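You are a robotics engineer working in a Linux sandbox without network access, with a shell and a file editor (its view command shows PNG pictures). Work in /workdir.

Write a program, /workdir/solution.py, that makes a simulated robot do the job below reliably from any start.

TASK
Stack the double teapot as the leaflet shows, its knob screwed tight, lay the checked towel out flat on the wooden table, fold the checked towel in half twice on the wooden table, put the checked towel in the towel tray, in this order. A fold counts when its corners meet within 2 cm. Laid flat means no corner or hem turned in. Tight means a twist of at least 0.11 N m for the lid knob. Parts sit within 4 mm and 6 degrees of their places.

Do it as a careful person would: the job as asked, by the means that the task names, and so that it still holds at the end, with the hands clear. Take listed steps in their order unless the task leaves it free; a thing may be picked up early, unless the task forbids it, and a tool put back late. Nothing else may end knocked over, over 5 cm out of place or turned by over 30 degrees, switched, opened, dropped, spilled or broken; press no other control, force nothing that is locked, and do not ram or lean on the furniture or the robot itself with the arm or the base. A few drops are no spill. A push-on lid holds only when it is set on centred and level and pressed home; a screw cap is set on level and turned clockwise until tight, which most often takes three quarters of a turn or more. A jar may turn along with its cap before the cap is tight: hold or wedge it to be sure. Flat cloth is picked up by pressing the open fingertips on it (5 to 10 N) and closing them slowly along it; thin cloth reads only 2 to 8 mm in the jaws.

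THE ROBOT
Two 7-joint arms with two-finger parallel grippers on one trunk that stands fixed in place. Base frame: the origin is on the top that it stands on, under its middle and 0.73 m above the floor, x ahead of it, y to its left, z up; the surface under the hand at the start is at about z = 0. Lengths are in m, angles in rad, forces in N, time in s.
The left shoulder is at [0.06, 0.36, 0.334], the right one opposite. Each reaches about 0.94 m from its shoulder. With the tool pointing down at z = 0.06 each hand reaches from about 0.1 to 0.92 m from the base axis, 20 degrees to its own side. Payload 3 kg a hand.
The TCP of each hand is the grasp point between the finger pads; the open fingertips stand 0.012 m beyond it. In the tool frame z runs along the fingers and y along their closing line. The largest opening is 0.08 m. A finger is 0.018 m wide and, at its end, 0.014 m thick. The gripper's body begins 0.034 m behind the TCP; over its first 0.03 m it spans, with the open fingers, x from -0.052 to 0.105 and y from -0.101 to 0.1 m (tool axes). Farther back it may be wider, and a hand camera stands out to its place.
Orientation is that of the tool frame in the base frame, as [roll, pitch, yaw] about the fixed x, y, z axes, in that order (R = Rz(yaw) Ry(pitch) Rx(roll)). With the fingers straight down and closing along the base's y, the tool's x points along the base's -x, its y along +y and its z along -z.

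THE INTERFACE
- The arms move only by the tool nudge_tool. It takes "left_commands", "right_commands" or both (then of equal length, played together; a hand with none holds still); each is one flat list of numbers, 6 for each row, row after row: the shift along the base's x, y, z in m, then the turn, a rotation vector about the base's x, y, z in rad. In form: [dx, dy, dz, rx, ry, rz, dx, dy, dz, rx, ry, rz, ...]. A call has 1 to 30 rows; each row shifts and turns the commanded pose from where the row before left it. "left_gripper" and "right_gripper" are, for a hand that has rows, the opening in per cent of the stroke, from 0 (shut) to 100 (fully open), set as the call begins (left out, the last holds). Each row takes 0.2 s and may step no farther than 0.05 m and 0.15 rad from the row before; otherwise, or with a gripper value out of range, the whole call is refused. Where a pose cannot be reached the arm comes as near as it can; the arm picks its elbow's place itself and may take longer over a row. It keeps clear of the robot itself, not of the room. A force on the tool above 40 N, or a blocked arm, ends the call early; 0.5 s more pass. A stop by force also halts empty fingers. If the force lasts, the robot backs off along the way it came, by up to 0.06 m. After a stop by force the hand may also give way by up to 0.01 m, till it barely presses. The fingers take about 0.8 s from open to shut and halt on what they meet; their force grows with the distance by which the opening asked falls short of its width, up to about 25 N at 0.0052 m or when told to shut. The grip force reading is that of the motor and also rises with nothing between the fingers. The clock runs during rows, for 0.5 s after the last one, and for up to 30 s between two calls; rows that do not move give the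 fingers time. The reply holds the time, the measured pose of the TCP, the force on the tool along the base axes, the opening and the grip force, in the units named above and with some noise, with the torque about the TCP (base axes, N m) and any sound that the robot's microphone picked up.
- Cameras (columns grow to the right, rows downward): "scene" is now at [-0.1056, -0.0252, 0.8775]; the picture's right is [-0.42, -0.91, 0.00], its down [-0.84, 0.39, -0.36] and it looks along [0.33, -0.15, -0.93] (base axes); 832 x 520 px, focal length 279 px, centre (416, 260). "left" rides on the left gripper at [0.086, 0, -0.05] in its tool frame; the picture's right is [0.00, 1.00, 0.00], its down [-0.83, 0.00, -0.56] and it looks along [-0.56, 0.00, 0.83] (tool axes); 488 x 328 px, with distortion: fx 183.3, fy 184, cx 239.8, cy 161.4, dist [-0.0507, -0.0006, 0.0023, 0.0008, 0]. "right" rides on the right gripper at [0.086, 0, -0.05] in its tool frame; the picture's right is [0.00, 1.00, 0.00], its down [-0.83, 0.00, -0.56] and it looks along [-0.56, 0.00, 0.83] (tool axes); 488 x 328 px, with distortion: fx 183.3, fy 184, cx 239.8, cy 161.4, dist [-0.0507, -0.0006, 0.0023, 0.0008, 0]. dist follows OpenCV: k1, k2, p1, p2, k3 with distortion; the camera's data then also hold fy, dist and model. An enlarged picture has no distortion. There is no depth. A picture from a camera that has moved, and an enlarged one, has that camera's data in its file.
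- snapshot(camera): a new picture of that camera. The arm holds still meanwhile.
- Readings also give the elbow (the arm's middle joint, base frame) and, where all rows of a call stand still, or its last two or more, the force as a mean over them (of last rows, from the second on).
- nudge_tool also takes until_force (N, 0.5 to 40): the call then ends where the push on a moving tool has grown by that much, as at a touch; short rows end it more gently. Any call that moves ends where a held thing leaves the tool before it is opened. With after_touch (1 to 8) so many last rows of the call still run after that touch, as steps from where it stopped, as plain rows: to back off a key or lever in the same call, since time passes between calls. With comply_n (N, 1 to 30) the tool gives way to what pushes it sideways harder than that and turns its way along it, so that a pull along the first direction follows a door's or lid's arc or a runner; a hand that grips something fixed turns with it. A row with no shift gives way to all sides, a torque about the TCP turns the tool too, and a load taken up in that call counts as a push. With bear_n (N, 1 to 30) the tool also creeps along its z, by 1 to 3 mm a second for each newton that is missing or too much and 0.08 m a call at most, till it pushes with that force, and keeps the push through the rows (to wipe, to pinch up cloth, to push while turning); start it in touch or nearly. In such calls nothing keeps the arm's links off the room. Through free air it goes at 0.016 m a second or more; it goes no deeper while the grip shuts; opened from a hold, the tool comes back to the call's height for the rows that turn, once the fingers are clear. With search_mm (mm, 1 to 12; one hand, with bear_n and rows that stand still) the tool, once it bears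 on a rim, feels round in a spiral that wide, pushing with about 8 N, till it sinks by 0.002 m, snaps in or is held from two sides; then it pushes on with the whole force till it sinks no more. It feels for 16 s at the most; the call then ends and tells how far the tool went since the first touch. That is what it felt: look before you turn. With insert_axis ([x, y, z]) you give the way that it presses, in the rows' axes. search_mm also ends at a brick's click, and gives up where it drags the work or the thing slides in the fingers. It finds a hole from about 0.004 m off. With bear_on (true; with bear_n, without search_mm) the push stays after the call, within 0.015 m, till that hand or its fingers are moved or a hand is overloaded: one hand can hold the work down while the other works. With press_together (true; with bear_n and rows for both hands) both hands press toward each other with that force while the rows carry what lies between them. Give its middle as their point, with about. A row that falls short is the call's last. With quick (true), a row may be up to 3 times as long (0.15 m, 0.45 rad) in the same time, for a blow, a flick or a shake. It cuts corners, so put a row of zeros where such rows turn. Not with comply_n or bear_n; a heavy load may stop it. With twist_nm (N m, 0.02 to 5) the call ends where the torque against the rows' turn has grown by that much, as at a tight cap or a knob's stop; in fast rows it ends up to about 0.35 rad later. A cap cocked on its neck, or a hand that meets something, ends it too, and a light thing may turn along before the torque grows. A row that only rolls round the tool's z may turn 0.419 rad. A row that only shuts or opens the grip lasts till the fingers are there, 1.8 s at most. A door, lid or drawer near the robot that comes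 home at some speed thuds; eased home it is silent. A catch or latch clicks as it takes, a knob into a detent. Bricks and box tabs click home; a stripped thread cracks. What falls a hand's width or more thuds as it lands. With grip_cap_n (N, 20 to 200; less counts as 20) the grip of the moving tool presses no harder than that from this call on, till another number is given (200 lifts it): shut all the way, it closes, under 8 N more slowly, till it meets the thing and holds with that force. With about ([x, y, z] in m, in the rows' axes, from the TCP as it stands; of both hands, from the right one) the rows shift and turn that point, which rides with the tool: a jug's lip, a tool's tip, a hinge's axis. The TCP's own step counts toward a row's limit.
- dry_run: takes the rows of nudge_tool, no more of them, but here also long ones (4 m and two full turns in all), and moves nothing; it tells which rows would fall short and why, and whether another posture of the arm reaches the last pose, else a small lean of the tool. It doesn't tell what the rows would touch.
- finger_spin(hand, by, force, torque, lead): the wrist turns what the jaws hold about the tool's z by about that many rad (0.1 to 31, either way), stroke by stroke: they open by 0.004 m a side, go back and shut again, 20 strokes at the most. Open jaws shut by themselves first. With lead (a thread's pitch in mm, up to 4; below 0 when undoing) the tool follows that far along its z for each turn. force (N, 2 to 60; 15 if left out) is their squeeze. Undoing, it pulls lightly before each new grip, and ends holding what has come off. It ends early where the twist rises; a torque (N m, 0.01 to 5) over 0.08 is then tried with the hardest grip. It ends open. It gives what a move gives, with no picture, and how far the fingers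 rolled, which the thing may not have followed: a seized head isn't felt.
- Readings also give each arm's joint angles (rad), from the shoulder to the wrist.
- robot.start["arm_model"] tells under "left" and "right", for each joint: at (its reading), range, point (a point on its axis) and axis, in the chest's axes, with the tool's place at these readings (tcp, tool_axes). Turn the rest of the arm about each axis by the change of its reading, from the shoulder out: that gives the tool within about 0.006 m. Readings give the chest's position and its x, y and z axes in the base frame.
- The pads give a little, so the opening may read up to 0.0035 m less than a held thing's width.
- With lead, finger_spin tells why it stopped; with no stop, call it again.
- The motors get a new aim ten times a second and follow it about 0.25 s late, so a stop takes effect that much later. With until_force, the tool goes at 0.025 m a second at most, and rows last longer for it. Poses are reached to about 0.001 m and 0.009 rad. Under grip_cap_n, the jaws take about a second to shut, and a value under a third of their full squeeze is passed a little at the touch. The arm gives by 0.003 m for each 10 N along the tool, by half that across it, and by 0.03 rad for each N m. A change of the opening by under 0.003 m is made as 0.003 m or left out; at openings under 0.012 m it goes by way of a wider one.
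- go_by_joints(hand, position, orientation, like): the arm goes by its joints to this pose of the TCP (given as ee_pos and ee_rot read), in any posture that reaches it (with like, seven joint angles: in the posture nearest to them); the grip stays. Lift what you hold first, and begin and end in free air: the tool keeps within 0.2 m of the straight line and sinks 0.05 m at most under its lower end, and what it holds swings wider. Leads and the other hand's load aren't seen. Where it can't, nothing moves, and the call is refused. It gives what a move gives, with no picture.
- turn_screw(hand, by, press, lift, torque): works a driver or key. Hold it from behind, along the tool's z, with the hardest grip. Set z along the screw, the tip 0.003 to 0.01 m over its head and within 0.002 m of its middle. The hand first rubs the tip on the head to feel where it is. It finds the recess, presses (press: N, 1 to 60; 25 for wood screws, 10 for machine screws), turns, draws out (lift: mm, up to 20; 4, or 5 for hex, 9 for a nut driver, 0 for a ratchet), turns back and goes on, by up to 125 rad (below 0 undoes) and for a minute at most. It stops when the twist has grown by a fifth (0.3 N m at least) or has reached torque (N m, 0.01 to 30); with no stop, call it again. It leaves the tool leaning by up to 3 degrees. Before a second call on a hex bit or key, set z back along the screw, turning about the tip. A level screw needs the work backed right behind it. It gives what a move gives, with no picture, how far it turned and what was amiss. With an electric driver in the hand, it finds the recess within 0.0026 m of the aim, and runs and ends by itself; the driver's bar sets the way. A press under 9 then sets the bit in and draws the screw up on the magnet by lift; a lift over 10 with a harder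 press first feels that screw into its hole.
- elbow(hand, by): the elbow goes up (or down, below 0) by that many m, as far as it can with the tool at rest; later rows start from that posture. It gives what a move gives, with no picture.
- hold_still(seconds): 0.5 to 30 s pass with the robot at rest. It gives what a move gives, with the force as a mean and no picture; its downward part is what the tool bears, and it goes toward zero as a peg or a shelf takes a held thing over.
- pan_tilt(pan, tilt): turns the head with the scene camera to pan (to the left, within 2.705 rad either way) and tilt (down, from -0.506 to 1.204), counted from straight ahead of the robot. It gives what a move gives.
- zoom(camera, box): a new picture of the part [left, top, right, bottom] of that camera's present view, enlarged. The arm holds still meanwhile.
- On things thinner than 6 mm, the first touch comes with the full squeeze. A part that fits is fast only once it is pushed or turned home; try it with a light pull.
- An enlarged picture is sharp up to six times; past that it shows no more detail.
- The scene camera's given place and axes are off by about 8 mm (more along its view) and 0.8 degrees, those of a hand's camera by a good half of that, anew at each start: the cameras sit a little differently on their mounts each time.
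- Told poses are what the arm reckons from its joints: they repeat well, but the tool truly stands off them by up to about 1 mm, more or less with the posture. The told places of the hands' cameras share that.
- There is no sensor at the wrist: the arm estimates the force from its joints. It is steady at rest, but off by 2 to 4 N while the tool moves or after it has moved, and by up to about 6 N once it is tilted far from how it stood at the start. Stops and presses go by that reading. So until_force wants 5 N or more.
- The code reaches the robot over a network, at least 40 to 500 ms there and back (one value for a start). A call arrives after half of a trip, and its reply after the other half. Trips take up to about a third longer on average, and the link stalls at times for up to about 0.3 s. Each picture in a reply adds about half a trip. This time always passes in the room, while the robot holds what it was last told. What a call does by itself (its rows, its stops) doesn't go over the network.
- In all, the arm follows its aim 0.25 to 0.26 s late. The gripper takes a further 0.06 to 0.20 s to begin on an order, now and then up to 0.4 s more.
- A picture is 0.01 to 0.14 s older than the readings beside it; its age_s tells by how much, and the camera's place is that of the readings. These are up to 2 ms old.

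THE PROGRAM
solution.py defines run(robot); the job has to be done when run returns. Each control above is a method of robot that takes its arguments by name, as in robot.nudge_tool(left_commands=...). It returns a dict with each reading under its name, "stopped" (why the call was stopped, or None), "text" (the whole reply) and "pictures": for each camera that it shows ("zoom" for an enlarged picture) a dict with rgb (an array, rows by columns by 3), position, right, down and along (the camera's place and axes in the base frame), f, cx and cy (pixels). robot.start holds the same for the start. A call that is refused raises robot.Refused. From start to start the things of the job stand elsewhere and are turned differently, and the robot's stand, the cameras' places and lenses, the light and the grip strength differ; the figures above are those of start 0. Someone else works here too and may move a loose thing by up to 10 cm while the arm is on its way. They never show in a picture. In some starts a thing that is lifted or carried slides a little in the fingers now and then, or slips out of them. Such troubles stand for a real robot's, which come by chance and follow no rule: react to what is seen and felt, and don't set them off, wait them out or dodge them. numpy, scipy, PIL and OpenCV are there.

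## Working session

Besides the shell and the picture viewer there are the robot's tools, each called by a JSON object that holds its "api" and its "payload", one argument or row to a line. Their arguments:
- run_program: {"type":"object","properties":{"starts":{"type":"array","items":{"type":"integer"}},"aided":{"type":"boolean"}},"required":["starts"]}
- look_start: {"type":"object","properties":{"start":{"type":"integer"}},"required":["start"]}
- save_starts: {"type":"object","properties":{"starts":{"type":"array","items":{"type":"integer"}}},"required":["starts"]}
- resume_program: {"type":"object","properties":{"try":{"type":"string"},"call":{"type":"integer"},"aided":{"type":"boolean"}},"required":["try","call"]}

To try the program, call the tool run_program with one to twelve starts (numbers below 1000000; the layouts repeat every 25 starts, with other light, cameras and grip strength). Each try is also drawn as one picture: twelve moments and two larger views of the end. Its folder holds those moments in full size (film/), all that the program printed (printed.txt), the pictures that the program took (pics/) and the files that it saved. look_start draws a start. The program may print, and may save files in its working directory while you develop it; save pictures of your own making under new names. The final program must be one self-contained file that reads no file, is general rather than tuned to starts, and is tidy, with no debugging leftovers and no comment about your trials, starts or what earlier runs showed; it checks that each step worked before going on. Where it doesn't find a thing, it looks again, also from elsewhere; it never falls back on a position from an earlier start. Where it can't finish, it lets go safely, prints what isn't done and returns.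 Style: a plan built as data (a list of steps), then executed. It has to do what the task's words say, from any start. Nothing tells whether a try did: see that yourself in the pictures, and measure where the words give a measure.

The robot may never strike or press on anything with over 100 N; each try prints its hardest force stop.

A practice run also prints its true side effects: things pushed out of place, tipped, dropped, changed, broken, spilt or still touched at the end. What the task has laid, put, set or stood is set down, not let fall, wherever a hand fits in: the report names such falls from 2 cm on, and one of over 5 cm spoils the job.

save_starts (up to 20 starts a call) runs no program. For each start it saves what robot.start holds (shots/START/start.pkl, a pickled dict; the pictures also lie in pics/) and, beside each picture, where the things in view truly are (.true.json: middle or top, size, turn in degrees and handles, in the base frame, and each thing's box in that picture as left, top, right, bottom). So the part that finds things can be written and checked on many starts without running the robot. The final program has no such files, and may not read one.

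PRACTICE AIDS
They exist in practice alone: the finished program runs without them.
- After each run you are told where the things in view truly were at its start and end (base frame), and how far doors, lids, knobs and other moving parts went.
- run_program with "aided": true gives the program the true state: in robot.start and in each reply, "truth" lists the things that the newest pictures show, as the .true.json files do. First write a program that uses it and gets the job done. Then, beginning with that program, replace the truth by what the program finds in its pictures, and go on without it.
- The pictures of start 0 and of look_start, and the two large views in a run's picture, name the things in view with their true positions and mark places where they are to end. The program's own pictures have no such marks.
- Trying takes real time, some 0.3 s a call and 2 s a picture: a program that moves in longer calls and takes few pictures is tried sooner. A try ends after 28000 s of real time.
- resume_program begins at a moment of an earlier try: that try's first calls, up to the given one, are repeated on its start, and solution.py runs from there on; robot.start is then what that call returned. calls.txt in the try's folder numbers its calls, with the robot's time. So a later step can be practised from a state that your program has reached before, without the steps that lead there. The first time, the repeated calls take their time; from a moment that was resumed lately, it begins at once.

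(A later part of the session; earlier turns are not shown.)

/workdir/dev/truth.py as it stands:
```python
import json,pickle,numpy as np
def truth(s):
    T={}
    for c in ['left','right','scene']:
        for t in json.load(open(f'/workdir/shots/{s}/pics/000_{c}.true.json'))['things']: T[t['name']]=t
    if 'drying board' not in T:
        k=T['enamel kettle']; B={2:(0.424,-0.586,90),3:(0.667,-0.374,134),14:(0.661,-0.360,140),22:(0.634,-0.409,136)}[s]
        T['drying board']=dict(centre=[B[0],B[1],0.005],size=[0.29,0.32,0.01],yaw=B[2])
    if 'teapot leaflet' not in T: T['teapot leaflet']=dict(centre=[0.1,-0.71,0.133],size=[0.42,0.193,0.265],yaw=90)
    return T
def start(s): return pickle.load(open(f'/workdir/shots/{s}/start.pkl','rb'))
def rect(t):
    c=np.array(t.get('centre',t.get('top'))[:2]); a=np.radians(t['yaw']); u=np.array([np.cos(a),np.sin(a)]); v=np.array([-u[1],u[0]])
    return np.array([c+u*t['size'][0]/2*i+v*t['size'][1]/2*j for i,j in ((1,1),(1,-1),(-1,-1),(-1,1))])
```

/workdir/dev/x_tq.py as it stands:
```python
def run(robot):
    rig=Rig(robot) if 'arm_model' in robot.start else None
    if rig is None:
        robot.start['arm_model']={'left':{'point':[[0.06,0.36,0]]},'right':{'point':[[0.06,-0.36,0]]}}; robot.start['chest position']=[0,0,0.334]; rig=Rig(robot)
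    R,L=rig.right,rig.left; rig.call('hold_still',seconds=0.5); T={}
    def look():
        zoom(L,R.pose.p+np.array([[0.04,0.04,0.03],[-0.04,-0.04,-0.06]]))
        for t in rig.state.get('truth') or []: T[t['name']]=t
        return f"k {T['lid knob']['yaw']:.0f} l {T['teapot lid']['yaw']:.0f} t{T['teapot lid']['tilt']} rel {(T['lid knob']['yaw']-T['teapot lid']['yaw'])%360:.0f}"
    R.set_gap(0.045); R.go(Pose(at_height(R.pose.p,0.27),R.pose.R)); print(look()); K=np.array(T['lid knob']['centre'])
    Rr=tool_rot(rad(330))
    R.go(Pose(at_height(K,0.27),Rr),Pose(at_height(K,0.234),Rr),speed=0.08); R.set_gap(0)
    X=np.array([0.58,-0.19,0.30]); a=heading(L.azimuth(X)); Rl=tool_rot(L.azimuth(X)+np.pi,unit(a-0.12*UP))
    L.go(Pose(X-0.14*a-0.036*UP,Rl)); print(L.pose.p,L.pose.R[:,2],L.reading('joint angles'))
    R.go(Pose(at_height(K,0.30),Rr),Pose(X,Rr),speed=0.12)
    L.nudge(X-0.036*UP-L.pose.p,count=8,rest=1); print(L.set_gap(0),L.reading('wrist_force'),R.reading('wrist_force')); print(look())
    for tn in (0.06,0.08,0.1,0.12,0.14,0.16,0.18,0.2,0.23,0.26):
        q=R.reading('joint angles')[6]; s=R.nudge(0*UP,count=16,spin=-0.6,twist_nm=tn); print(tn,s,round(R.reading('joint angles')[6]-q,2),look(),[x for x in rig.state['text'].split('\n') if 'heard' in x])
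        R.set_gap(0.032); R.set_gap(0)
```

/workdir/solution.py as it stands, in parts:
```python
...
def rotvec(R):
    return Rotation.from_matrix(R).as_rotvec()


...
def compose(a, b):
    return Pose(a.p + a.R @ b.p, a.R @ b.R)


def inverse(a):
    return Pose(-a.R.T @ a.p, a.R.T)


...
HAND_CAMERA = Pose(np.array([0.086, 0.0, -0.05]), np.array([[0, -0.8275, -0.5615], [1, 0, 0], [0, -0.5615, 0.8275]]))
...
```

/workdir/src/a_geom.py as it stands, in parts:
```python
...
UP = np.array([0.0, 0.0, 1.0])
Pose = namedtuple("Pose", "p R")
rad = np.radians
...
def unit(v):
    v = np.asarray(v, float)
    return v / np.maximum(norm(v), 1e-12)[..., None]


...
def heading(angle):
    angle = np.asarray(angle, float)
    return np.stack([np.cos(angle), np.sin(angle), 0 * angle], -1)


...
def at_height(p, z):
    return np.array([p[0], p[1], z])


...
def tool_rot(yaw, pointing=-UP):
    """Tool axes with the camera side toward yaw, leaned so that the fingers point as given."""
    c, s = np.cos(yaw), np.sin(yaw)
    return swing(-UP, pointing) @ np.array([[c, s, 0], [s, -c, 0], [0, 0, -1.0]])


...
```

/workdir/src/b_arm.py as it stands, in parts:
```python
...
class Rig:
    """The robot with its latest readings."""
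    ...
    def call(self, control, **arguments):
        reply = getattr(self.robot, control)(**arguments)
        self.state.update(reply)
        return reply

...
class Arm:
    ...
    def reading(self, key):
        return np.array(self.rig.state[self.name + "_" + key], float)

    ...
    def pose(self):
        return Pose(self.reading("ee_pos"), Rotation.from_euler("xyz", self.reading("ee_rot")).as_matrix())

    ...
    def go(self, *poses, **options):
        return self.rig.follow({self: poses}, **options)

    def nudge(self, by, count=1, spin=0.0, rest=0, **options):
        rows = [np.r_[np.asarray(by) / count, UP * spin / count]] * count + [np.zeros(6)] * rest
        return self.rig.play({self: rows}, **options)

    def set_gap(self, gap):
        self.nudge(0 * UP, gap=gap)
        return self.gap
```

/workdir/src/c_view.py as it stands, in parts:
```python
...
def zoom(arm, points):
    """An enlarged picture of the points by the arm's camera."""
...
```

{"api": "resume_program", "payload": {
  "try": "017_start0",
  "call": 168,
  "aided": true
}}

```text
start 0: the program ran to its end; ended at 247 s after 52 calls; force stops 0; side effects: tea lid is still touched; tea knob is still touched; picture: runs/022_start0/film.png
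truly, at the start (base frame, m): enamel kettle middle [0.559, -0.315, 0.06], turned 45.0 degrees; enamel teapot middle [0.643, -0.446, 0.05], turned 45.0 degrees; tea strainer middle [0.757, -0.478, 0.028], turned 127.0 degrees; teapot lid middle [0.852, -0.378, 0.02], turned 0.0 degrees; knob collar middle [0.612, -0.112, 0.004], turned 166.0 degrees; lid knob middle [0.751, -0.333, 0.02], turned -158.0 degrees; checked towel middle [0.356, -0.076, 0.01], its own corners [[0.54, -0.034, 0.001], [0.321, 0.109, 0.019], [0.355, -0.083, 0.014], [0.387, -0.279, 0.002]], 59% lying open; wooden table top [0.265, -0.251, 0.0], turned 135.0 degrees; towel tray top [0.182, 0.142, 0.004], turned 123.0 degrees; teapot leaflet middle [0.471, -0.629, 0.133], turned 139.0 degrees; drying board middle [0.622, -0.339, 0.005], turned 135.0 degrees
truly, at the end (base frame, m): enamel kettle middle [0.559, -0.315, 0.06], turned 45.0 degrees; enamel teapot middle [0.562, -0.313, 0.142], turned 45.0 degrees; tea strainer middle [0.558, -0.314, 0.167], turned 124.0 degrees; teapot lid middle [0.58, -0.191, 0.269], turned -41.0 degrees; knob collar middle [0.58, -0.19, 0.276], turned 131.0 degrees; lid knob middle [0.58, -0.191, 0.29], turned 146.0 degrees; checked towel middle [0.356, -0.076, 0.01], its own corners [[0.54, -0.034, 0.001], [0.321, 0.109, 0.019], [0.355, -0.083, 0.014], [0.387, -0.279, 0.002]], 59% lying open; wooden table top [0.265, -0.251, 0.0], turned 135.0 degrees; drying board middle [0.623, -0.339, 0.005], turned 135.0 degrees
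k 170 l -38 t0 rel 208
[ 0.465  -0.0712  0.2566] [ 0.60294941 -0.74926779 -0.27395215] [-0.805 -0.963  1.663  2.433  2.857  0.826 -2.016]
0.058 [-2.4  1.1 -7.5] [-0.1  1.6 -0.8]
k 170 l -38 t0 rel 208
0.06 True 0.01 k 170 l -38 t0 rel 208 []
0.08 True 0.01 k 169 l -38 t0 rel 207 []
0.1 True 0.03 k 167 l -39 t0 rel 206 []
0.12 True 0.02 k 166 l -39 t0 rel 205 []
0.14 True 0.04 k 164 l -39 t0 rel 203 []
0.16 True 0.03 k 162 l -39 t0 rel 201 []
0.18 True 0.04 k 160 l -40 t0 rel 200 []
0.2 True 0.18 k 150 l -40 t0 rel 190 []
0.23 True 0.31 k 148 l -41 t0 rel 189 []
0.26 True 0.03 k 147 l -41 t0 rel 188 []
```

```bash
cd /workdir; python - <<'EOF'
s=open('dev/x_tq.py').read()
s=s.replace("    R.set_gap(0.045);","    R.nudge(0.007*UP,count=2); R.set_gap(0.045);")
s=s.replace("(0.06,0.08,0.1,0.12,0.14,0.16,0.18,0.2,0.23,0.26)","(0.02,0.03,0.03,0.04,0.05,0.06,0.07,0.08,0.09,0.1,0.11,0.11,0.11,0.11,0.12,0.13,0.14,0.16,0.18)").replace("count=16,spin=-0.6","count=30,spin=-0.6")
open('dev/x_tq.py','w').write(s)
EOF
./mk dev/x_tq.py
```

```text
(no output)
```

{"api": "resume_program", "payload": {
  "try": "017_start0",
  "call": 159,
  "aided": true
}}

```text
start 0: the program ran to its end; ended at 275 s after 88 calls; force stops 0; side effects: tea lid is still touched; tea knob is still touched; picture: runs/023_start0/film.png
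truly, at the start (base frame, m): enamel kettle middle [0.559, -0.315, 0.06], turned 45.0 degrees; enamel teapot middle [0.643, -0.446, 0.05], turned 45.0 degrees; tea strainer middle [0.757, -0.478, 0.028], turned 127.0 degrees; teapot lid middle [0.852, -0.378, 0.02], turned 0.0 degrees; knob collar middle [0.612, -0.112, 0.004], turned 166.0 degrees; lid knob middle [0.751, -0.333, 0.02], turned -158.0 degrees; checked towel middle [0.356, -0.076, 0.01], its own corners [[0.54, -0.034, 0.001], [0.321, 0.109, 0.019], [0.355, -0.083, 0.014], [0.387, -0.279, 0.002]], 59% lying open; wooden table top [0.265, -0.251, 0.0], turned 135.0 degrees; towel tray top [0.182, 0.142, 0.004], turned 123.0 degrees; teapot leaflet middle [0.471, -0.629, 0.133], turned 139.0 degrees; drying board middle [0.622, -0.339, 0.005], turned 135.0 degrees
truly, at the end (base frame, m): enamel kettle middle [0.559, -0.315, 0.06], turned 45.0 degrees; enamel teapot middle [0.562, -0.313, 0.142], turned 45.0 degrees; tea strainer middle [0.558, -0.314, 0.167], turned 124.0 degrees; teapot lid middle [0.579, -0.191, 0.269], turned -5.0 degrees; knob collar middle [0.579, -0.19, 0.275], turned 167.0 degrees; lid knob middle [0.579, -0.191, 0.289], turned -172.0 degrees; checked towel middle [0.356, -0.076, 0.01], its own corners [[0.54, -0.034, 0.001], [0.321, 0.109, 0.019], [0.355, -0.083, 0.014], [0.387, -0.279, 0.002]], 59% lying open; wooden table top [0.265, -0.251, 0.0], turned 135.0 degrees; drying board middle [0.623, -0.339, 0.005], turned 135.0 degrees
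k -98 l -2 t0 rel 264
[ 0.466  -0.0712  0.257 ] [ 0.60373128 -0.74754724 -0.27691453] [-0.806 -0.962  1.662  2.431  2.854  0.82  -2.014]
0.058 [-3.3  1.9 -6.4] [ 1.3  0.  -1. ]
k -98 l -2 t0 rel 264
0.02 True 0.03 k -100 l -2 t0 rel 262 []
0.03 False 0.6 k -134 l -2 t0 rel 228 []
0.03 True 0.01 k -135 l -2 t0 rel 227 []
0.04 True 0.03 k -136 l -2 t0 rel 226 []
0.05 True 0.01 k -137 l -2 t0 rel 225 []
0.06 True 0.15 k -145 l -2 t0 rel 217 []
0.07 True 0.07 k -149 l -2 t0 rel 213 []
0.08 True 0.01 k -150 l -2 t0 rel 212 []
0.09 True 0.02 k -151 l -2 t0 rel 211 []
0.1 True 0.04 k -153 l -2 t0 rel 209 []
0.11 True 0.02 k -155 l -2 t0 rel 207 []
0.11 True 0.02 k -156 l -2 t0 rel 206 []
0.11 True 0.17 k -166 l -3 t0 rel 197 []
0.11 True 0.01 k -167 l -3 t0 rel 196 []
0.12 True 0.0 k -168 l -3 t0 rel 195 []
0.13 True 0.01 k -170 l -4 t0 rel 194 []
0.14 True 0.01 k -170 l -4 t0 rel 194 []
0.16 True 0.01 k -171 l -5 t1 rel 194 []
0.18 True 0.01 k -172 l -5 t1 rel 193 []
```

```bash
cd /workdir; cat > dev/x_stack.py <<'EOF'
def run(robot):
    rig=Rig(robot); R,L=rig.right,rig.left; T={}
    def note():
        for t in rig.state.get('truth') or []: T[t['name']]=t
    note(); c=lambda n: np.array(T[n]['centre']); K=c('enamel kettle')
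    L.go(Pose(np.array([0.42,-0.03,0.24]),tool_rot(rad(115),unit(heading(rad(-65))*1.26-UP))))
    def look():
        zoom(L,at_height(K,0.21)+np.array([[0.04,0.04,0.04],[-0.04,-0.04,-0.04]])); note()
    Rr=tool_rot(rad(135)); P=lambda p,z: Pose(at_height(p,z),Rr)
    for n, dz, zs,op in (('enamel teapot',0.001,0.20,0.08),('tea strainer',0.002,0.245,0.08),('teapot lid',-0.002,0.24,0.04),('knob collar',0.005,0.245,0.044),('lid knob',-0.002,0.25,0.044)):
        p=c(n); z=T[n]['foot_top_z'][1]+dz
        R.go(P(R.pose.p,0.28),P(0.7*p+0.3*K,0.28),P(p,0.2),P(p,z+0.02),gap=op); R.go(P(p,z),speed=0.05); R.set_gap(0); print(n,R.gap,R.reading('finger_force'))
        R.go(P(p,0.2),P(0.7*p+0.3*K,0.28),P(K,0.28),P(K,zs)); look()
        d=(c('teapot lid') if n in('knob collar','lid knob') else K)-c(n); d[2]=0
        if n!='enamel teapot' and np.abs(d).max()>0.0005: R.nudge(d)
        R.nudge(-0.075*UP,count=25,until_force=6); look(); print(R.pose.p,T[n]['centre'],T[n]['foot_top_z'],T[n]['tilt'])
        if n=='lid knob': break
        R.set_gap(op)
EOF
cat > dev/x_screw.py <<'EOF'
def mkrig(robot):
    if 'arm_model' not in robot.start:
        robot.start['arm_model']={'left':{'point':[[0.06,0.36,0]]},'right':{'point':[[0.06,-0.36,0]]}}; robot.start['chest position']=[0,0,0.334]
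    rig=Rig(robot); rig.call('hold_still',seconds=0.5); return rig
def run(robot):
    rig=mkrig(robot); R,L=rig.right,rig.left; T={}; K=R.pose.p
    def look(tag):
        zoom(L,at_height(K,0.22)+np.array([[0.03,0.03,0.03],[-0.03,-0.03,-0.03]]))
        for t in rig.state.get('truth') or []: T[t['name']]=t
        print(tag,f"z{R.pose.p[2]:.4f} F{R.reading('wrist_force')[2]} gap{R.gap}",' '.join(f"{m.split()[-1][0]} {T[m]['yaw']:.0f}" for m in ('lid knob','knob collar','teapot lid','tea strainer','enamel teapot','enamel kettle') if m in T),f"rel {(T['lid knob']['yaw']-T['teapot lid']['yaw'])%360:.0f}",T['lid knob']['centre'],[x for x in rig.state['text'].split('\n') if 'heard' in x])
    q7=lambda:R.reading('joint angles')[6]
    def back(to=-3.3):
        R.set_gap(0.036); d=q7()-to; R.nudge(0*UP,count=int(abs(d)/0.4)+1,spin=d); R.set_gap(0)
    look('start'); D=0.0045
    for k in range(4):
        back(); R.nudge(-D*UP,count=2); s=R.nudge(-0.0006*UP,count=18,spin=-5.2,twist_nm=0.06); look(f'stroke {s} {q7():.2f}')
        if s: break
        R.nudge(D*UP,count=2)
    for N in (15,22,30):
        R.set_gap(0.036); R.go(Pose(at_height(K,0.232),R.pose.R)); back(-1)
        R.nudge(-0.012*UP,count=8,until_force=N); look('touch'); 
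        R.nudge(-N*0.00045*UP,count=3,rest=1); look('press')
        R.nudge(0*UP,count=10,spin=-0.8); look('turned'); R.nudge(N*0.00045*UP,count=3); look('free')
EOF
./mk dev/x_stack.py
```

```text
(no output)
```

{"api": "run_program", "payload": {
  "starts": [25],
  "aided": true
}}

```text
start 25: the program ran to its end; ended at 81 s after 44 calls; force stops 0; side effects: tea knob is still touched; picture: runs/024_start25/film.png
truly, at the start (base frame, m): enamel kettle middle [0.559, -0.315, 0.06], turned 45.0 degrees; enamel teapot middle [0.643, -0.446, 0.05], turned 45.0 degrees; tea strainer middle [0.757, -0.478, 0.028], turned 127.0 degrees; teapot lid middle [0.852, -0.378, 0.02], turned 0.0 degrees; knob collar middle [0.612, -0.112, 0.004], turned 166.0 degrees; lid knob middle [0.751, -0.333, 0.02], turned -158.0 degrees; checked towel middle [0.356, -0.076, 0.01], its own corners [[0.54, -0.034, 0.001], [0.321, 0.109, 0.019], [0.355, -0.083, 0.014], [0.387, -0.279, 0.002]], 59% lying open; wooden table top [0.265, -0.251, 0.0], turned 135.0 degrees; towel tray top [0.182, 0.142, 0.004], turned 123.0 degrees; teapot leaflet middle [0.471, -0.629, 0.133], turned 139.0 degrees; drying board middle [0.622, -0.339, 0.005], turned 135.0 degrees
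truly, at the end (base frame, m): enamel kettle middle [0.559, -0.315, 0.06], turned 45.0 degrees; enamel teapot middle [0.561, -0.312, 0.142], turned 45.0 degrees; tea strainer middle [0.559, -0.316, 0.167], turned 126.0 degrees; teapot lid middle [0.56, -0.316, 0.207], turned 1.0 degrees; knob collar middle [0.559, -0.316, 0.213], turned 172.0 degrees; lid knob middle [0.56, -0.316, 0.229], turned -157.0 degrees; checked towel middle [0.356, -0.076, 0.01], its own corners [[0.54, -0.034, 0.001], [0.321, 0.109, 0.019], [0.355, -0.083, 0.014], [0.387, -0.279, 0.002]], 59% lying open; wooden table top [0.265, -0.251, 0.0], turned 135.0 degrees; towel tray top [0.182, 0.142, 0.004], turned 123.0 degrees; drying board middle [0.622, -0.339, 0.005], turned 135.0 degrees; teapot leaflet middle [0.471, -0.629, 0.133], turned 139.0 degrees; towel tray middle [0.182, 0.142, 0.015], turned 123.0 degrees
enamel teapot 0.0597 22.4
[ 0.5586 -0.3146  0.1831] [0.561, -0.312, 0.142] [0.102, 0.181] 0
tea strainer 0.0581 22.7
[ 0.5593 -0.3136  0.1955] [0.559, -0.315, 0.167] [0.139, 0.194] 0
teapot lid 0.0039 22.4
[ 0.5607 -0.3145  0.223 ] [0.56, -0.315, 0.207] [0.187, 0.226] 0
knob collar 0.0273 21.9
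[ 0.5614 -0.3147  0.2225] [0.561, -0.315, 0.213] [0.209, 0.217] 0
lid knob 0.0242 22.9
[ 0.5596 -0.3148  0.2364] [0.56, -0.316, 0.229] [0.219, 0.239] 0
```

```bash
cd /workdir; ./mk dev/x_screw.py
```

```text
(no output)
```

{"api": "resume_program", "payload": {
  "try": "024_start25",
  "call": 44,
  "aided": true
}}

```text
start 25: the program crashed; ended at 124 s after 42 calls; force stops 1, the hardest at 42 N; side effects: tea collar is still touched; tea knob is still touched; picture: runs/025_start25/film.png
truly, at the start (base frame, m): enamel kettle middle [0.559, -0.315, 0.06], turned 45.0 degrees; enamel teapot middle [0.643, -0.446, 0.05], turned 45.0 degrees; tea strainer middle [0.757, -0.478, 0.028], turned 127.0 degrees; teapot lid middle [0.852, -0.378, 0.02], turned 0.0 degrees; knob collar middle [0.612, -0.112, 0.004], turned 166.0 degrees; lid knob middle [0.751, -0.333, 0.02], turned -158.0 degrees; checked towel middle [0.356, -0.076, 0.01], its own corners [[0.54, -0.034, 0.001], [0.321, 0.109, 0.019], [0.355, -0.083, 0.014], [0.387, -0.279, 0.002]], 59% lying open; wooden table top [0.265, -0.251, 0.0], turned 135.0 degrees; towel tray top [0.182, 0.142, 0.004], turned 123.0 degrees; teapot leaflet middle [0.471, -0.629, 0.133], turned 139.0 degrees; drying board middle [0.622, -0.339, 0.005], turned 135.0 degrees
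truly, at the end (base frame, m): enamel kettle middle [0.56, -0.315, 0.06], turned 45.0 degrees; enamel teapot middle [0.562, -0.312, 0.142], turned 45.0 degrees; tea strainer middle [0.56, -0.315, 0.167], turned 126.0 degrees; teapot lid middle [0.561, -0.315, 0.207], turned 7.0 degrees; knob collar middle [0.56, -0.315, 0.213], turned 178.0 degrees; lid knob middle [0.561, -0.315, 0.229], turned 87.0 degrees; checked towel middle [0.356, -0.076, 0.01], its own corners [[0.54, -0.034, 0.001], [0.321, 0.109, 0.019], [0.355, -0.083, 0.014], [0.387, -0.279, 0.002]], 59% lying open; wooden table top [0.265, -0.251, 0.0], turned 135.0 degrees; towel tray top [0.182, 0.142, 0.004], turned 123.0 degrees; drying board middle [0.623, -0.339, 0.005], turned 135.0 degrees; teapot leaflet middle [0.471, -0.629, 0.133], turned 139.0 degrees; towel tray middle [0.182, 0.142, 0.015], turned 123.0 degrees
start z0.2362 F1.7 gap0.0238 k -157 c 172 l 1 s 126 t 45 k 45 rel 202 [0.56, -0.316, 0.229] []
stroke True -2.85 z0.2364 F0.9 gap0.0242 k 177 c 178 l 7 s 126 t 45 k 45 rel 170 [0.561, -0.315, 0.229] []
touch z0.2321 F1.5 gap0.0242 k 177 c 177 l 7 s 126 t 45 k 45 rel 170 [0.561, -0.314, 0.229] []
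press z0.2320 F14.6 gap0.0242 k 177 c 177 l 7 s 126 t 45 k 45 rel 170 [0.56, -0.314, 0.229] []
turned z0.2316 F13.7 gap0.0242 k 131 c 177 l 6 s 126 t 45 k 45 rel 125 [0.561, -0.314, 0.229] []
free z0.2318 F1.5 gap0.0242 k 131 c 177 l 6 s 126 t 45 k 45 rel 125 [0.56, -0.315, 0.229] []
touch z0.2306 F-0.5 gap0.0242 k 132 c 178 l 7 s 126 t 45 k 45 rel 125 [0.56, -0.316, 0.229] []
press z0.2305 F22.5 gap0.0242 k 132 c 178 l 7 s 126 t 45 k 45 rel 125 [0.559, -0.316, 0.229] []
turned z0.2306 F20.2 gap0.0242 k 86 c 178 l 7 s 126 t 45 k 45 rel 79 [0.56, -0.316, 0.229] []
free z0.2309 F1.3 gap0.0242 k 86 c 178 l 7 s 126 t 45 k 45 rel 79 [0.558, -0.315, 0.229] []
touch z0.2305 F22.3 gap0.0246 k 87 c 178 l 7 s 126 t 45 k 45 rel 80 [0.56, -0.315, 0.229] []
Traceback (most recent call last):
  File "solution.py", line 266, in run
    R.nudge(-N*0.00045*UP,count=3,rest=1); look('press')
    ~~~~~~~^^^^^^^^^^^^^^^^^^^^^^^^^^^^^^
  File "solution.py", line 216, in nudge
    return self.rig.play({self: rows}, **options)
           ~~~~~~~~~~~~~^^^^^^^^^^^^^^^^^^^^^^^^^
  File "solution.py", line 121, in play
    raise Trouble(stopped)
<run_path>.Trouble: stopped in row 4 (right hand): the force on the tool passed its limit at 42 N (the readings are from after the stop); the commanded pose is now the measured one
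```

```bash
cd /workdir; python - <<'EOF'
s=open('dev/x_screw.py').read()
i=s.index("    for k in range(4):")
s=s[:i]+"""    for k in range(4):
        back(); R.nudge(-D*UP,count=2); s=R.nudge(-0.0006*UP,count=14,spin=-5.2); look(f'stroke {s} {q7():.2f}')
        R.nudge((D+0.0006)*UP,count=2)
    for N,z in ((16,0.235),(26,0.230)):
        R.set_gap(0.036); R.go(Pose(at_height(K,z),R.pose.R)); back(-3)
        R.nudge(-N*0.00046*UP,count=3,rest=1); look('press')
        for j in range(3): R.nudge(0*UP,count=3,spin=-0.4); look('turned')
        R.nudge(N*0.00046*UP,count=3); look('free')
    for tn in (0.12,0.12,0.16,0.16,0.2,0.2):
        R.set_gap(0.036); R.go(Pose(at_height(K,0.233),R.pose.R)); R.set_gap(0); R.nudge(-0.008*UP,count=3,rest=1); q=q7()
        s=R.nudge(0*UP,count=4,spin=-0.4,twist_nm=tn); look(f'{tn} {s} {q7()-q:.2f}')
        if not s: R.nudge(0.008*UP,count=3)
"""
open('dev/x_screw.py','w').write(s)
EOF
./mk dev/x_screw.py
```

```text
(no output)
```

{"api": "resume_program", "payload": {
  "try": "024_start25",
  "call": 44,
  "aided": true
}}

```text
start 25: the program ran to its end; ended at 187 s after 96 calls; force stops 0; side effects: tea knob is still touched; picture: runs/026_start25/film.png
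truly, at the start (base frame, m): enamel kettle middle [0.559, -0.315, 0.06], turned 45.0 degrees; enamel teapot middle [0.643, -0.446, 0.05], turned 45.0 degrees; tea strainer middle [0.757, -0.478, 0.028], turned 127.0 degrees; teapot lid middle [0.852, -0.378, 0.02], turned 0.0 degrees; knob collar middle [0.612, -0.112, 0.004], turned 166.0 degrees; lid knob middle [0.751, -0.333, 0.02], turned -158.0 degrees; checked towel middle [0.356, -0.076, 0.01], its own corners [[0.54, -0.034, 0.001], [0.321, 0.109, 0.019], [0.355, -0.083, 0.014], [0.387, -0.279, 0.002]], 59% lying open; wooden table top [0.265, -0.251, 0.0], turned 135.0 degrees; towel tray top [0.182, 0.142, 0.004], turned 123.0 degrees; teapot leaflet middle [0.471, -0.629, 0.133], turned 139.0 degrees; drying board middle [0.622, -0.339, 0.005], turned 135.0 degrees
truly, at the end (base frame, m): enamel kettle middle [0.56, -0.315, 0.06], turned 45.0 degrees; enamel teapot middle [0.562, -0.313, 0.142], turned 44.0 degrees; tea strainer middle [0.56, -0.315, 0.167], turned 96.0 degrees; teapot lid middle [0.561, -0.314, 0.207], turned 92.0 degrees; knob collar middle [0.561, -0.315, 0.213], turned -99.0 degrees; lid knob middle [0.561, -0.314, 0.227], turned -81.0 degrees; checked towel middle [0.356, -0.076, 0.01], its own corners [[0.54, -0.034, 0.001], [0.321, 0.109, 0.019], [0.355, -0.083, 0.014], [0.387, -0.279, 0.002]], 59% lying open; wooden table top [0.265, -0.251, 0.0], turned 135.0 degrees; towel tray top [0.182, 0.142, 0.004], turned 123.0 degrees; drying board middle [0.623, -0.339, 0.005], turned 135.0 degrees; teapot leaflet middle [0.471, -0.629, 0.133], turned 139.0 degrees; towel tray middle [0.182, 0.142, 0.015], turned 123.0 degrees
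start z0.2362 F1.6 gap0.0238 k -157 c 172 l 1 s 126 t 45 k 45 rel 202 [0.56, -0.316, 0.229] []
stroke False 1.90 z0.2358 F10.6 gap0.0242 k -95 c 170 l -1 s 126 t 45 k 45 rel 266 [0.56, -0.314, 0.229] []
stroke False 1.90 z0.2357 F7.2 gap0.0238 k -32 c 169 l -2 s 126 t 45 k 45 rel 330 [0.56, -0.314, 0.228] []
stroke False 1.90 z0.2370 F6.8 gap0.0242 k 30 c 167 l -4 s 126 t 45 k 45 rel 34 [0.56, -0.315, 0.227] []
stroke False 1.90 z0.2370 F8.2 gap0.0242 k 92 c 52 l -117 s 125 t 45 k 45 rel 209 [0.561, -0.315, 0.227] []
press z0.2356 F13.7 gap0.0242 k 92 c 52 l -117 s 126 t 45 k 45 rel 209 [0.56, -0.315, 0.227] []
turned z0.2337 F12.7 gap0.0242 k 77 c 44 l -126 s 125 t 45 k 45 rel 203 [0.561, -0.315, 0.227] []
turned z0.2333 F8.7 gap0.0242 k 55 c 23 l -147 s 125 t 45 k 45 rel 202 [0.56, -0.315, 0.227] []
turned z0.2333 F10.0 gap0.0242 k 33 c 1 l -168 s 125 t 45 k 45 rel 201 [0.56, -0.315, 0.227] []
free z0.2353 F-1.0 gap0.0242 k 33 c 1 l -168 s 125 t 45 k 45 rel 201 [0.559, -0.315, 0.229] []
press z0.2302 F23.3 gap0.0238 k 33 c 1 l -169 s 125 t 45 k 45 rel 202 [0.56, -0.314, 0.227] []
turned z0.2298 F22.5 gap0.0238 k 10 c -13 l 178 s 123 t 45 k 45 rel 192 [0.561, -0.314, 0.227] []
turned z0.2297 F25.2 gap0.0238 k -13 c -32 l 158 s 119 t 45 k 45 rel 189 [0.562, -0.315, 0.227] []
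turned z0.2297 F20.0 gap0.0238 k -36 c -53 l 137 s 117 t 45 k 45 rel 187 [0.562, -0.315, 0.227] []
free z0.2302 F-0.9 gap0.0238 k -36 c -54 l 137 s 117 t 45 k 45 rel 187 [0.559, -0.315, 0.227] []
0.12 True 0.11 z0.2323 F-0.5 gap0.0238 k -43 c -61 l 129 s 111 t 44 k 45 rel 188 [0.56, -0.314, 0.227] []
0.12 True 0.07 z0.2328 F-0.1 gap0.0238 k -46 c -64 l 127 s 109 t 44 k 45 rel 187 [0.561, -0.314, 0.227] []
0.16 True 0.22 z0.2322 F1.9 gap0.0238 k -58 c -76 l 114 s 107 t 44 k 45 rel 188 [0.561, -0.315, 0.227] []
0.16 True 0.04 z0.2332 F0.4 gap0.0238 k -60 c -78 l 113 s 105 t 44 k 45 rel 187 [0.56, -0.315, 0.227] []
0.2 True 0.16 z0.2327 F0.6 gap0.0242 k -68 c -86 l 104 s 105 t 44 k 45 rel 188 [0.561, -0.315, 0.227] []
0.2 True 0.24 z0.2323 F1.0 gap0.0242 k -81 c -99 l 92 s 96 t 44 k 45 rel 187 [0.561, -0.314, 0.227] []
```

```bash
cd /workdir
cat > dev/data.py <<'EOF'
import json,glob,cv2,numpy as np,sys
sys.path[:0]=['/workdir','/workdir/dev']
from truth import truth
def pic(f):
    P=json.load(open(f[:-4]+'.json')); P['rgb']=cv2.imread(f)[:,:,::-1].copy(); return P
def load(s,run='020'):
    fs=sorted(glob.glob(f'/workdir/runs/{run}_start{s}/pics/*_zoom.png')); P=[pic(f) for f in fs]
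    D=dict(wide=P[0],tiles=P[1:5],all=P[5],towel=P[-2],tray=P[-1]); rest=P[6:-2]
    if len(rest)==17: D['leaflet']=rest[0]; rest=rest[1:]
    assert len(rest)==16,len(rest)
    D['cal']=rest[:6]
    for i,n in enumerate(('teapot','strainer','lid','knob','collar')): D[n]=rest[6+2*i:8+2*i]
    T=truth(s%25); D['T']={k:T[v] for k,v in dict(kettle='enamel kettle',teapot='enamel teapot',strainer='tea strainer',lid='teapot lid',knob='lid knob',collar='knob collar',board='drying board',tray='towel tray',table='wooden table',towel='checked towel',leaflet='teapot leaflet').items() if v in T}
    return D
def mont(ims,cols,out='/workdir/pics/m0.png',sc=1,g=1):
    ims=[cv2.resize(i,None,fx=sc,fy=sc,interpolation=cv2.INTER_AREA if sc<1 else cv2.INTER_CUBIC) for i in ims]
    H=max(i.shape[0] for i in ims); W=max(i.shape[1] for i in ims)
    ims=[cv2.copyMakeBorder(i if i.ndim==3 else np.dstack([i]*3),0,H-i.shape[0],0,W-i.shape[1],cv2.BORDER_CONSTANT) for i in ims]
    while len(ims)%cols: ims.append(0*ims[0])
    M=np.vstack([np.hstack(ims[i:i+cols]) for i in range(0,len(ims),cols)])
    cv2.imwrite(out,(255*(M/255.)**g).astype(np.uint8)[:,:,::-1])
EOF
python - <<'EOF'
import sys; sys.path[:0]=['/workdir/dev']
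from data import *
Ds=[load(s) for s in range(25,37)]
mont([D['wide']['rgb'] for D in Ds[:6]]+[D['all']['rgb'] for D in Ds[:6]],3,sc=1.1,g=0.8)
mont([D['leaflet']['rgb'] for D in Ds if 'leaflet' in D][:6],3,'/workdir/pics/m1.png',g=0.7)
EOF
```

```text
(no output)
```

View /workdir/pics/m0.png

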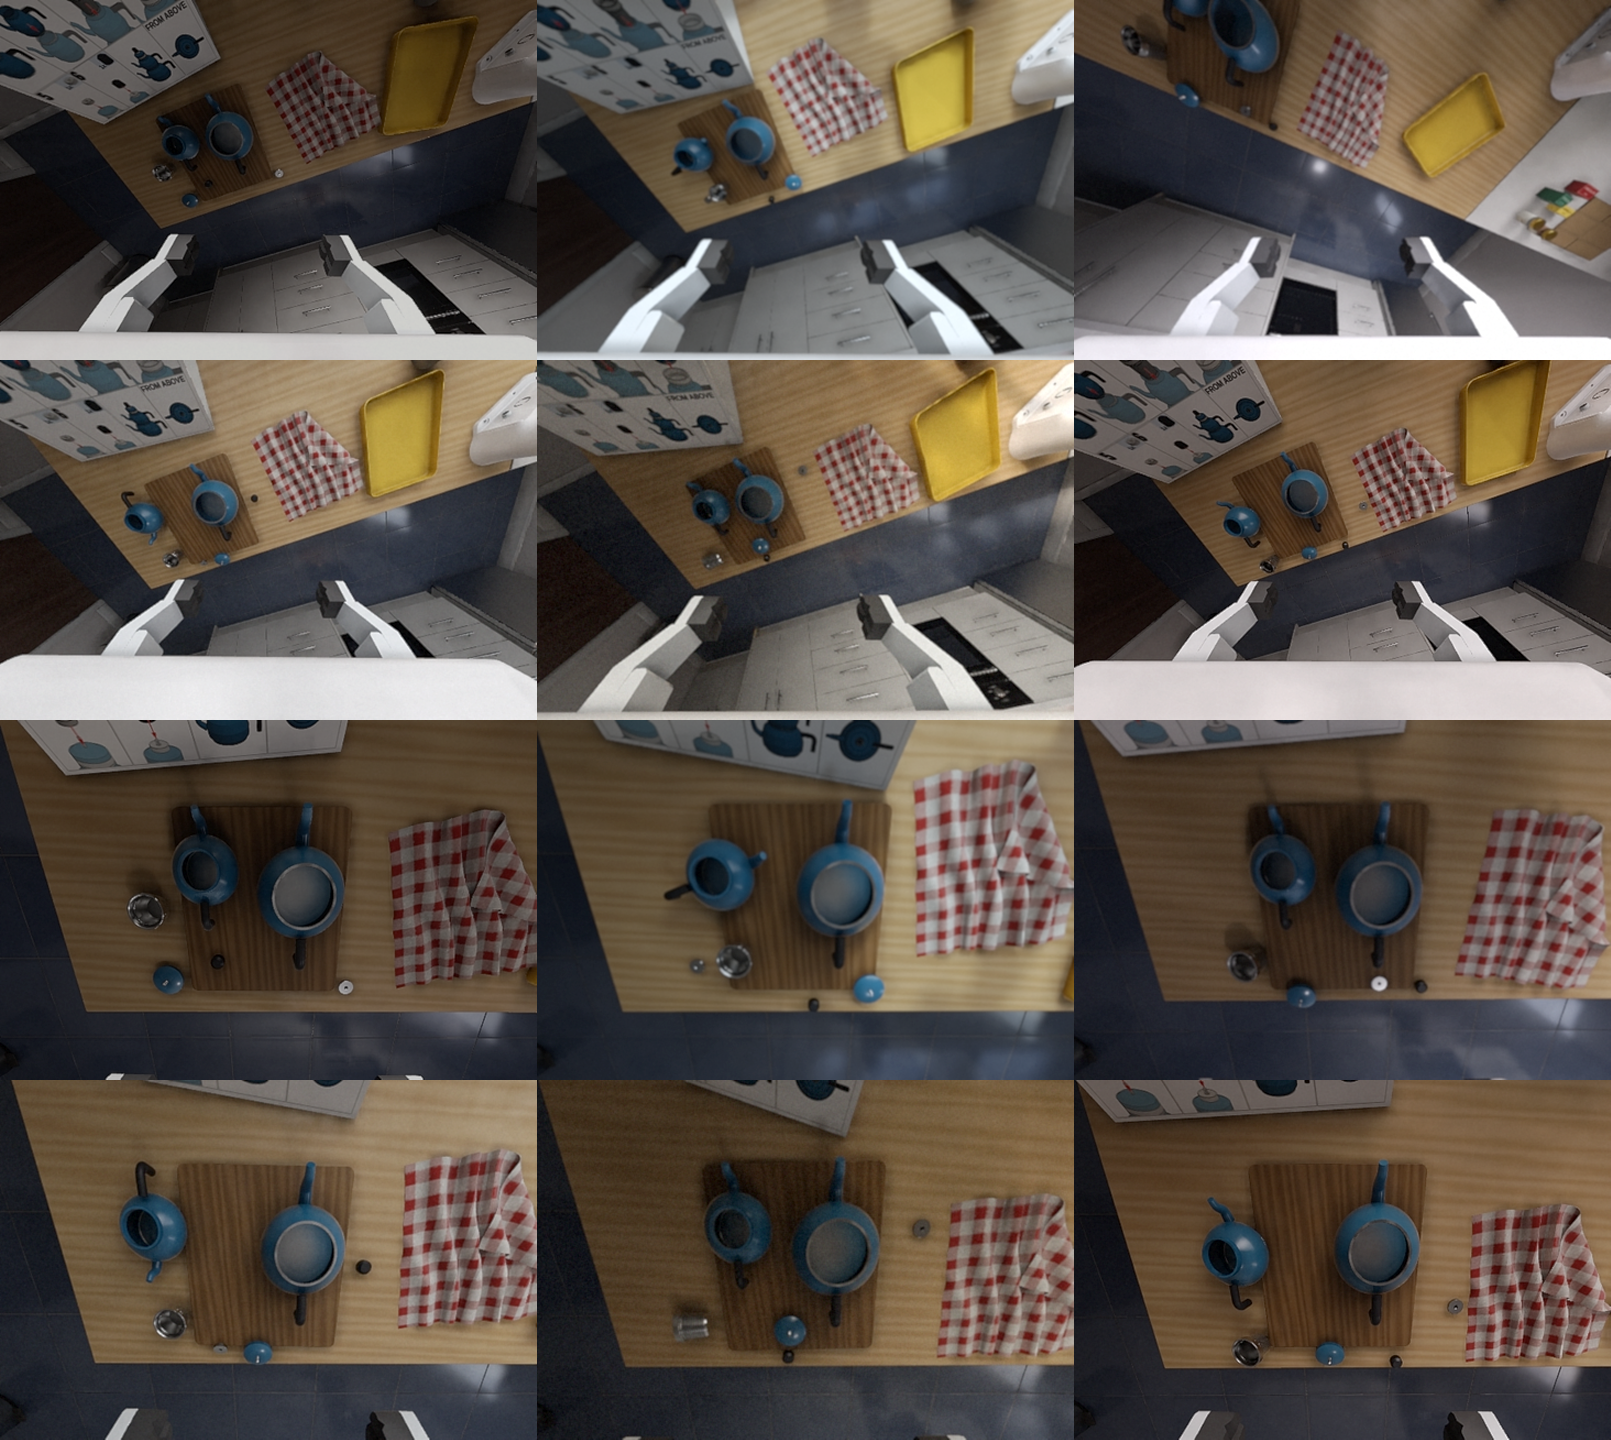

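View /workdir/pics/m1.png

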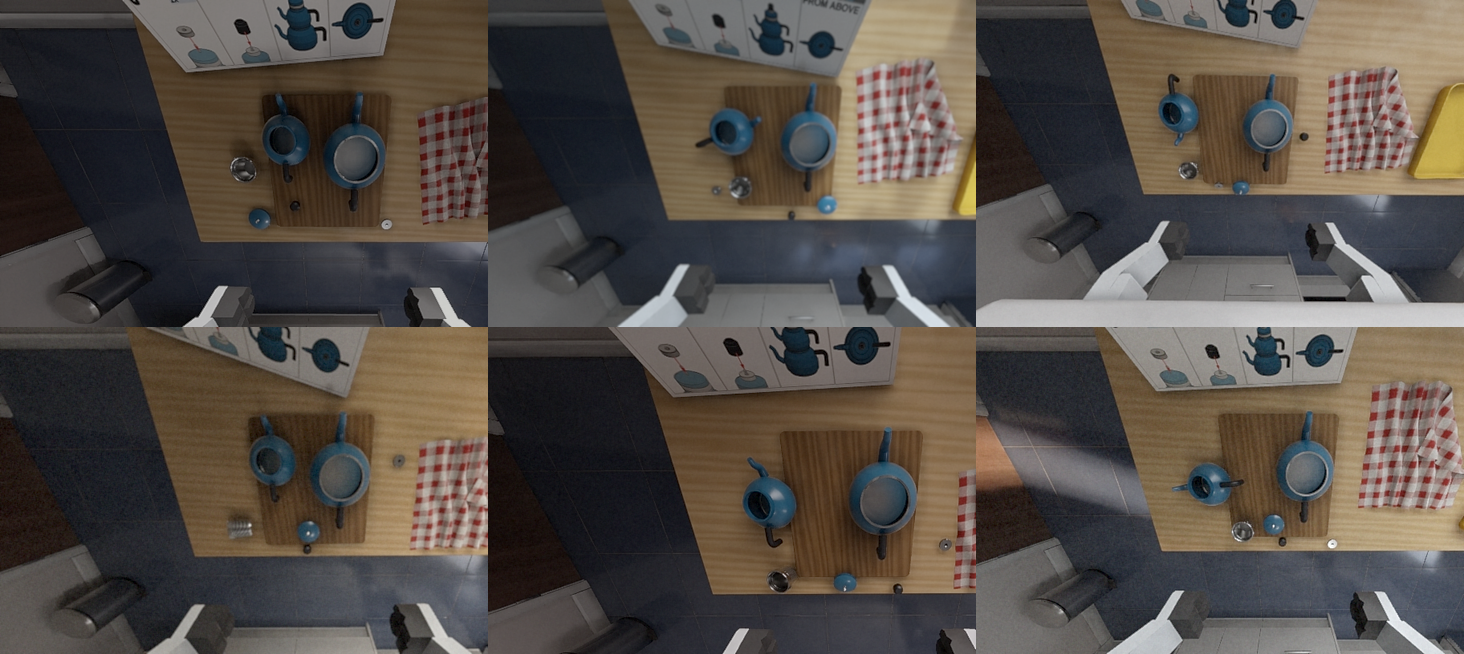

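```bash
cd /workdir; ./mk dev/x_gather.py; python - <<'EOF'
import sys; sys.path[:0]=['/workdir','/workdir/dev']
from solution import *; from truth import start
from data import *
np.set_printoptions(precision=3,suppress=True,linewidth=170)
class Rb: pass
for s in range(0,25,2):
    r=Rb(); r.start=start(s); g=Rig(r); out=[]
    for a in (g.left,g.right):
        P=r.start['pictures'][a.name]; c=compose(inverse(a.pose),Pose(np.array(P['position']),np.array([P['right'],P['down'],P['along']]).T))
        out+=[c.p,np.degrees(rotvec(HAND_CAMERA.R.T@c.R)).round(1),P['f'],P['cx'],P['cy'],P['rgb'].shape[:2],P.get('dist',[0])[0]]
    print(s,*out[7:],'|',*out[:3])
for s in range(25,37):
    P=json.load(open(f'runs/020_start{s}/pics/000_right.json')); W=load(s)['wide']; print(s,P['f'],P['cx'],P['cy'],P.get('dist'),W['f'],W['cx'],W['cy'],W['rgb'].shape)
EOF
```

```text
0 [ 0.086 -0.    -0.051] [-0.1  0.1  0.2] 183.3 239.8 161.4 (328, 488) -0.0507 | [ 0.086  0.    -0.05 ] [-0.2  0.   0.1] 183.3
2 [ 0.087 -0.    -0.051] [-0. -0.  0.] 183.3 239.8 161.4 (328, 488) -0.0507 | [ 0.086 -0.    -0.05 ] [-0.   0.1  0. ] 183.3
4 [ 0.086  0.    -0.051] [-0.1  0.1 -0. ] 183.3 239.8 161.4 (328, 488) -0.0507 | [ 0.086  0.    -0.05 ] [-0.   0.1 -0.1] 183.3
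6 [ 0.086  0.    -0.051] [ 0.   0.  -0.1] 183.3 239.8 161.4 (328, 488) -0.0507 | [ 0.086 -0.001 -0.05 ] [ 0.   0.1 -0.1] 183.3
8 [ 0.086  0.001 -0.051] [-0.  0. -0.] 183.3 239.8 161.4 (328, 488) -0.0507 | [ 0.086  0.    -0.05 ] [ 0.   0.  -0.1] 183.3
10 [ 0.086 -0.    -0.051] [ 0. -0.  0.] 183.3 239.8 161.4 (328, 488) -0.0507 | [ 0.086  0.    -0.05 ] [-0.   0.1  0.1] 183.3
12 [ 0.085  0.    -0.051] [-0.  -0.1 -0. ] 183.3 239.8 161.4 (328, 488) -0.0507 | [ 0.087  0.    -0.05 ] [-0.1 -0.  -0.1] 183.3
14 [ 0.087 -0.    -0.051] [-0.   0.1  0. ] 183.3 239.8 161.4 (328, 488) -0.0507 | [ 0.086 -0.    -0.05 ] [-0.1  0.   0.1] 183.3
16 [ 0.086 -0.001 -0.051] [-0.   0.1  0. ] 183.3 239.8 161.4 (328, 488) -0.0507 | [ 0.086 -0.    -0.05 ] [-0.  0.  0.] 183.3
18 [ 0.086  0.    -0.051] [ 0. -0. -0.] 183.3 239.8 161.4 (328, 488) -0.0507 | [ 0.087 -0.    -0.05 ] [ 0.1 -0.2 -0. ] 183.3
20 [ 0.087  0.    -0.051] [ 0.  0. -0.] 183.3 239.8 161.4 (328, 488) -0.0507 | [ 0.086  0.    -0.05 ] [-0.1 -0.  -0.1] 183.3
22 [ 0.086  0.    -0.051] [-0.1  0.  -0.1] 183.3 239.8 161.4 (328, 488) -0.0507 | [ 0.087 -0.    -0.05 ] [-0.1 -0.  -0.1] 183.3
24 [ 0.086  0.001 -0.051] [-0.1 -0.   0. ] 183.3 239.8 161.4 (328, 488) -0.0507 | [ 0.086 -0.    -0.05 ] [-0.   0.1 -0.1] 183.3
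25 183.3 239.8 161.4 [-0.0507, -0.0006, 0.0023, 0.0008, 0] 138.2 238.0 166.0 (327, 488, 3)
26 183.3 239.8 161.4 [-0.0507, -0.0006, 0.0023, 0.0008, 0] 138.2 238.0 166.0 (327, 488, 3)
27 183.3 239.8 161.4 [-0.0507, -0.0006, 0.0023, 0.0008, 0] 138.2 238.0 166.0 (327, 488, 3)
28 183.3 239.8 161.4 [-0.0507, -0.0006, 0.0023, 0.0008, 0] 138.2 238.0 166.0 (327, 488, 3)
29 183.3 239.8 161.4 [-0.0507, -0.0006, 0.0023, 0.0008, 0] 138.2 238.0 166.0 (327, 488, 3)
30 183.3 239.8 161.4 [-0.0507, -0.0006, 0.0023, 0.0008, 0] 138.2 238.0 166.0 (327, 488, 3)
31 183.3 239.8 161.4 [-0.0507, -0.0006, 0.0023, 0.0008, 0] 138.2 238.0 166.0 (327, 488, 3)
32 183.3 239.8 161.4 [-0.0507, -0.0006, 0.0023, 0.0008, 0] 138.2 238.0 166.0 (327, 488, 3)
33 183.3 239.8 161.4 [-0.0507, -0.0006, 0.0023, 0.0008, 0] 138.2 238.0 166.0 (327, 488, 3)
34 183.3 239.8 161.4 [-0.0507, -0.0006, 0.0023, 0.0008, 0] 138.2 238.0 166.0 (327, 488, 3)
35 183.3 239.8 161.4 [-0.0507, -0.0006, 0.0023, 0.0008, 0] 138.2 238.0 166.0 (327, 488, 3)
36 183.3 239.8 161.4 [-0.0507, -0.0006, 0.0023, 0.0008, 0] 138.2 238.0 166.0 (327, 488, 3)
```

```bash
cd /workdir; python - <<'EOF'
import sys; sys.path[:0]=['/workdir/dev']
from data import *
Ds=[load(s) for s in range(25,37)]
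cr=lambda P: P['rgb'][:, 80:408] if P['rgb'].shape[1]>400 else P['rgb']
ims=[]
for D in (Ds[0],Ds[2],Ds[3],Ds[4]): ims+=[cr(P) for P in D['cal']]
mont(ims,6,sc=0.85,g=0.7)
ims=[]
for i in (0,2,3,4,5,7,8):
    D=Ds[i]; ims+=[cr(D['teapot'][0]),cr(D['strainer'][0]),cr(D['strainer'][1]),cr(D['lid'][0]),cr(D['knob'][0]),cr(D['collar'][0]),cr(D['collar'][1])]
mont(ims,7,'/workdir/pics/m1.png',sc=0.72,g=0.7)
EOF
```

```text
(no output)
```

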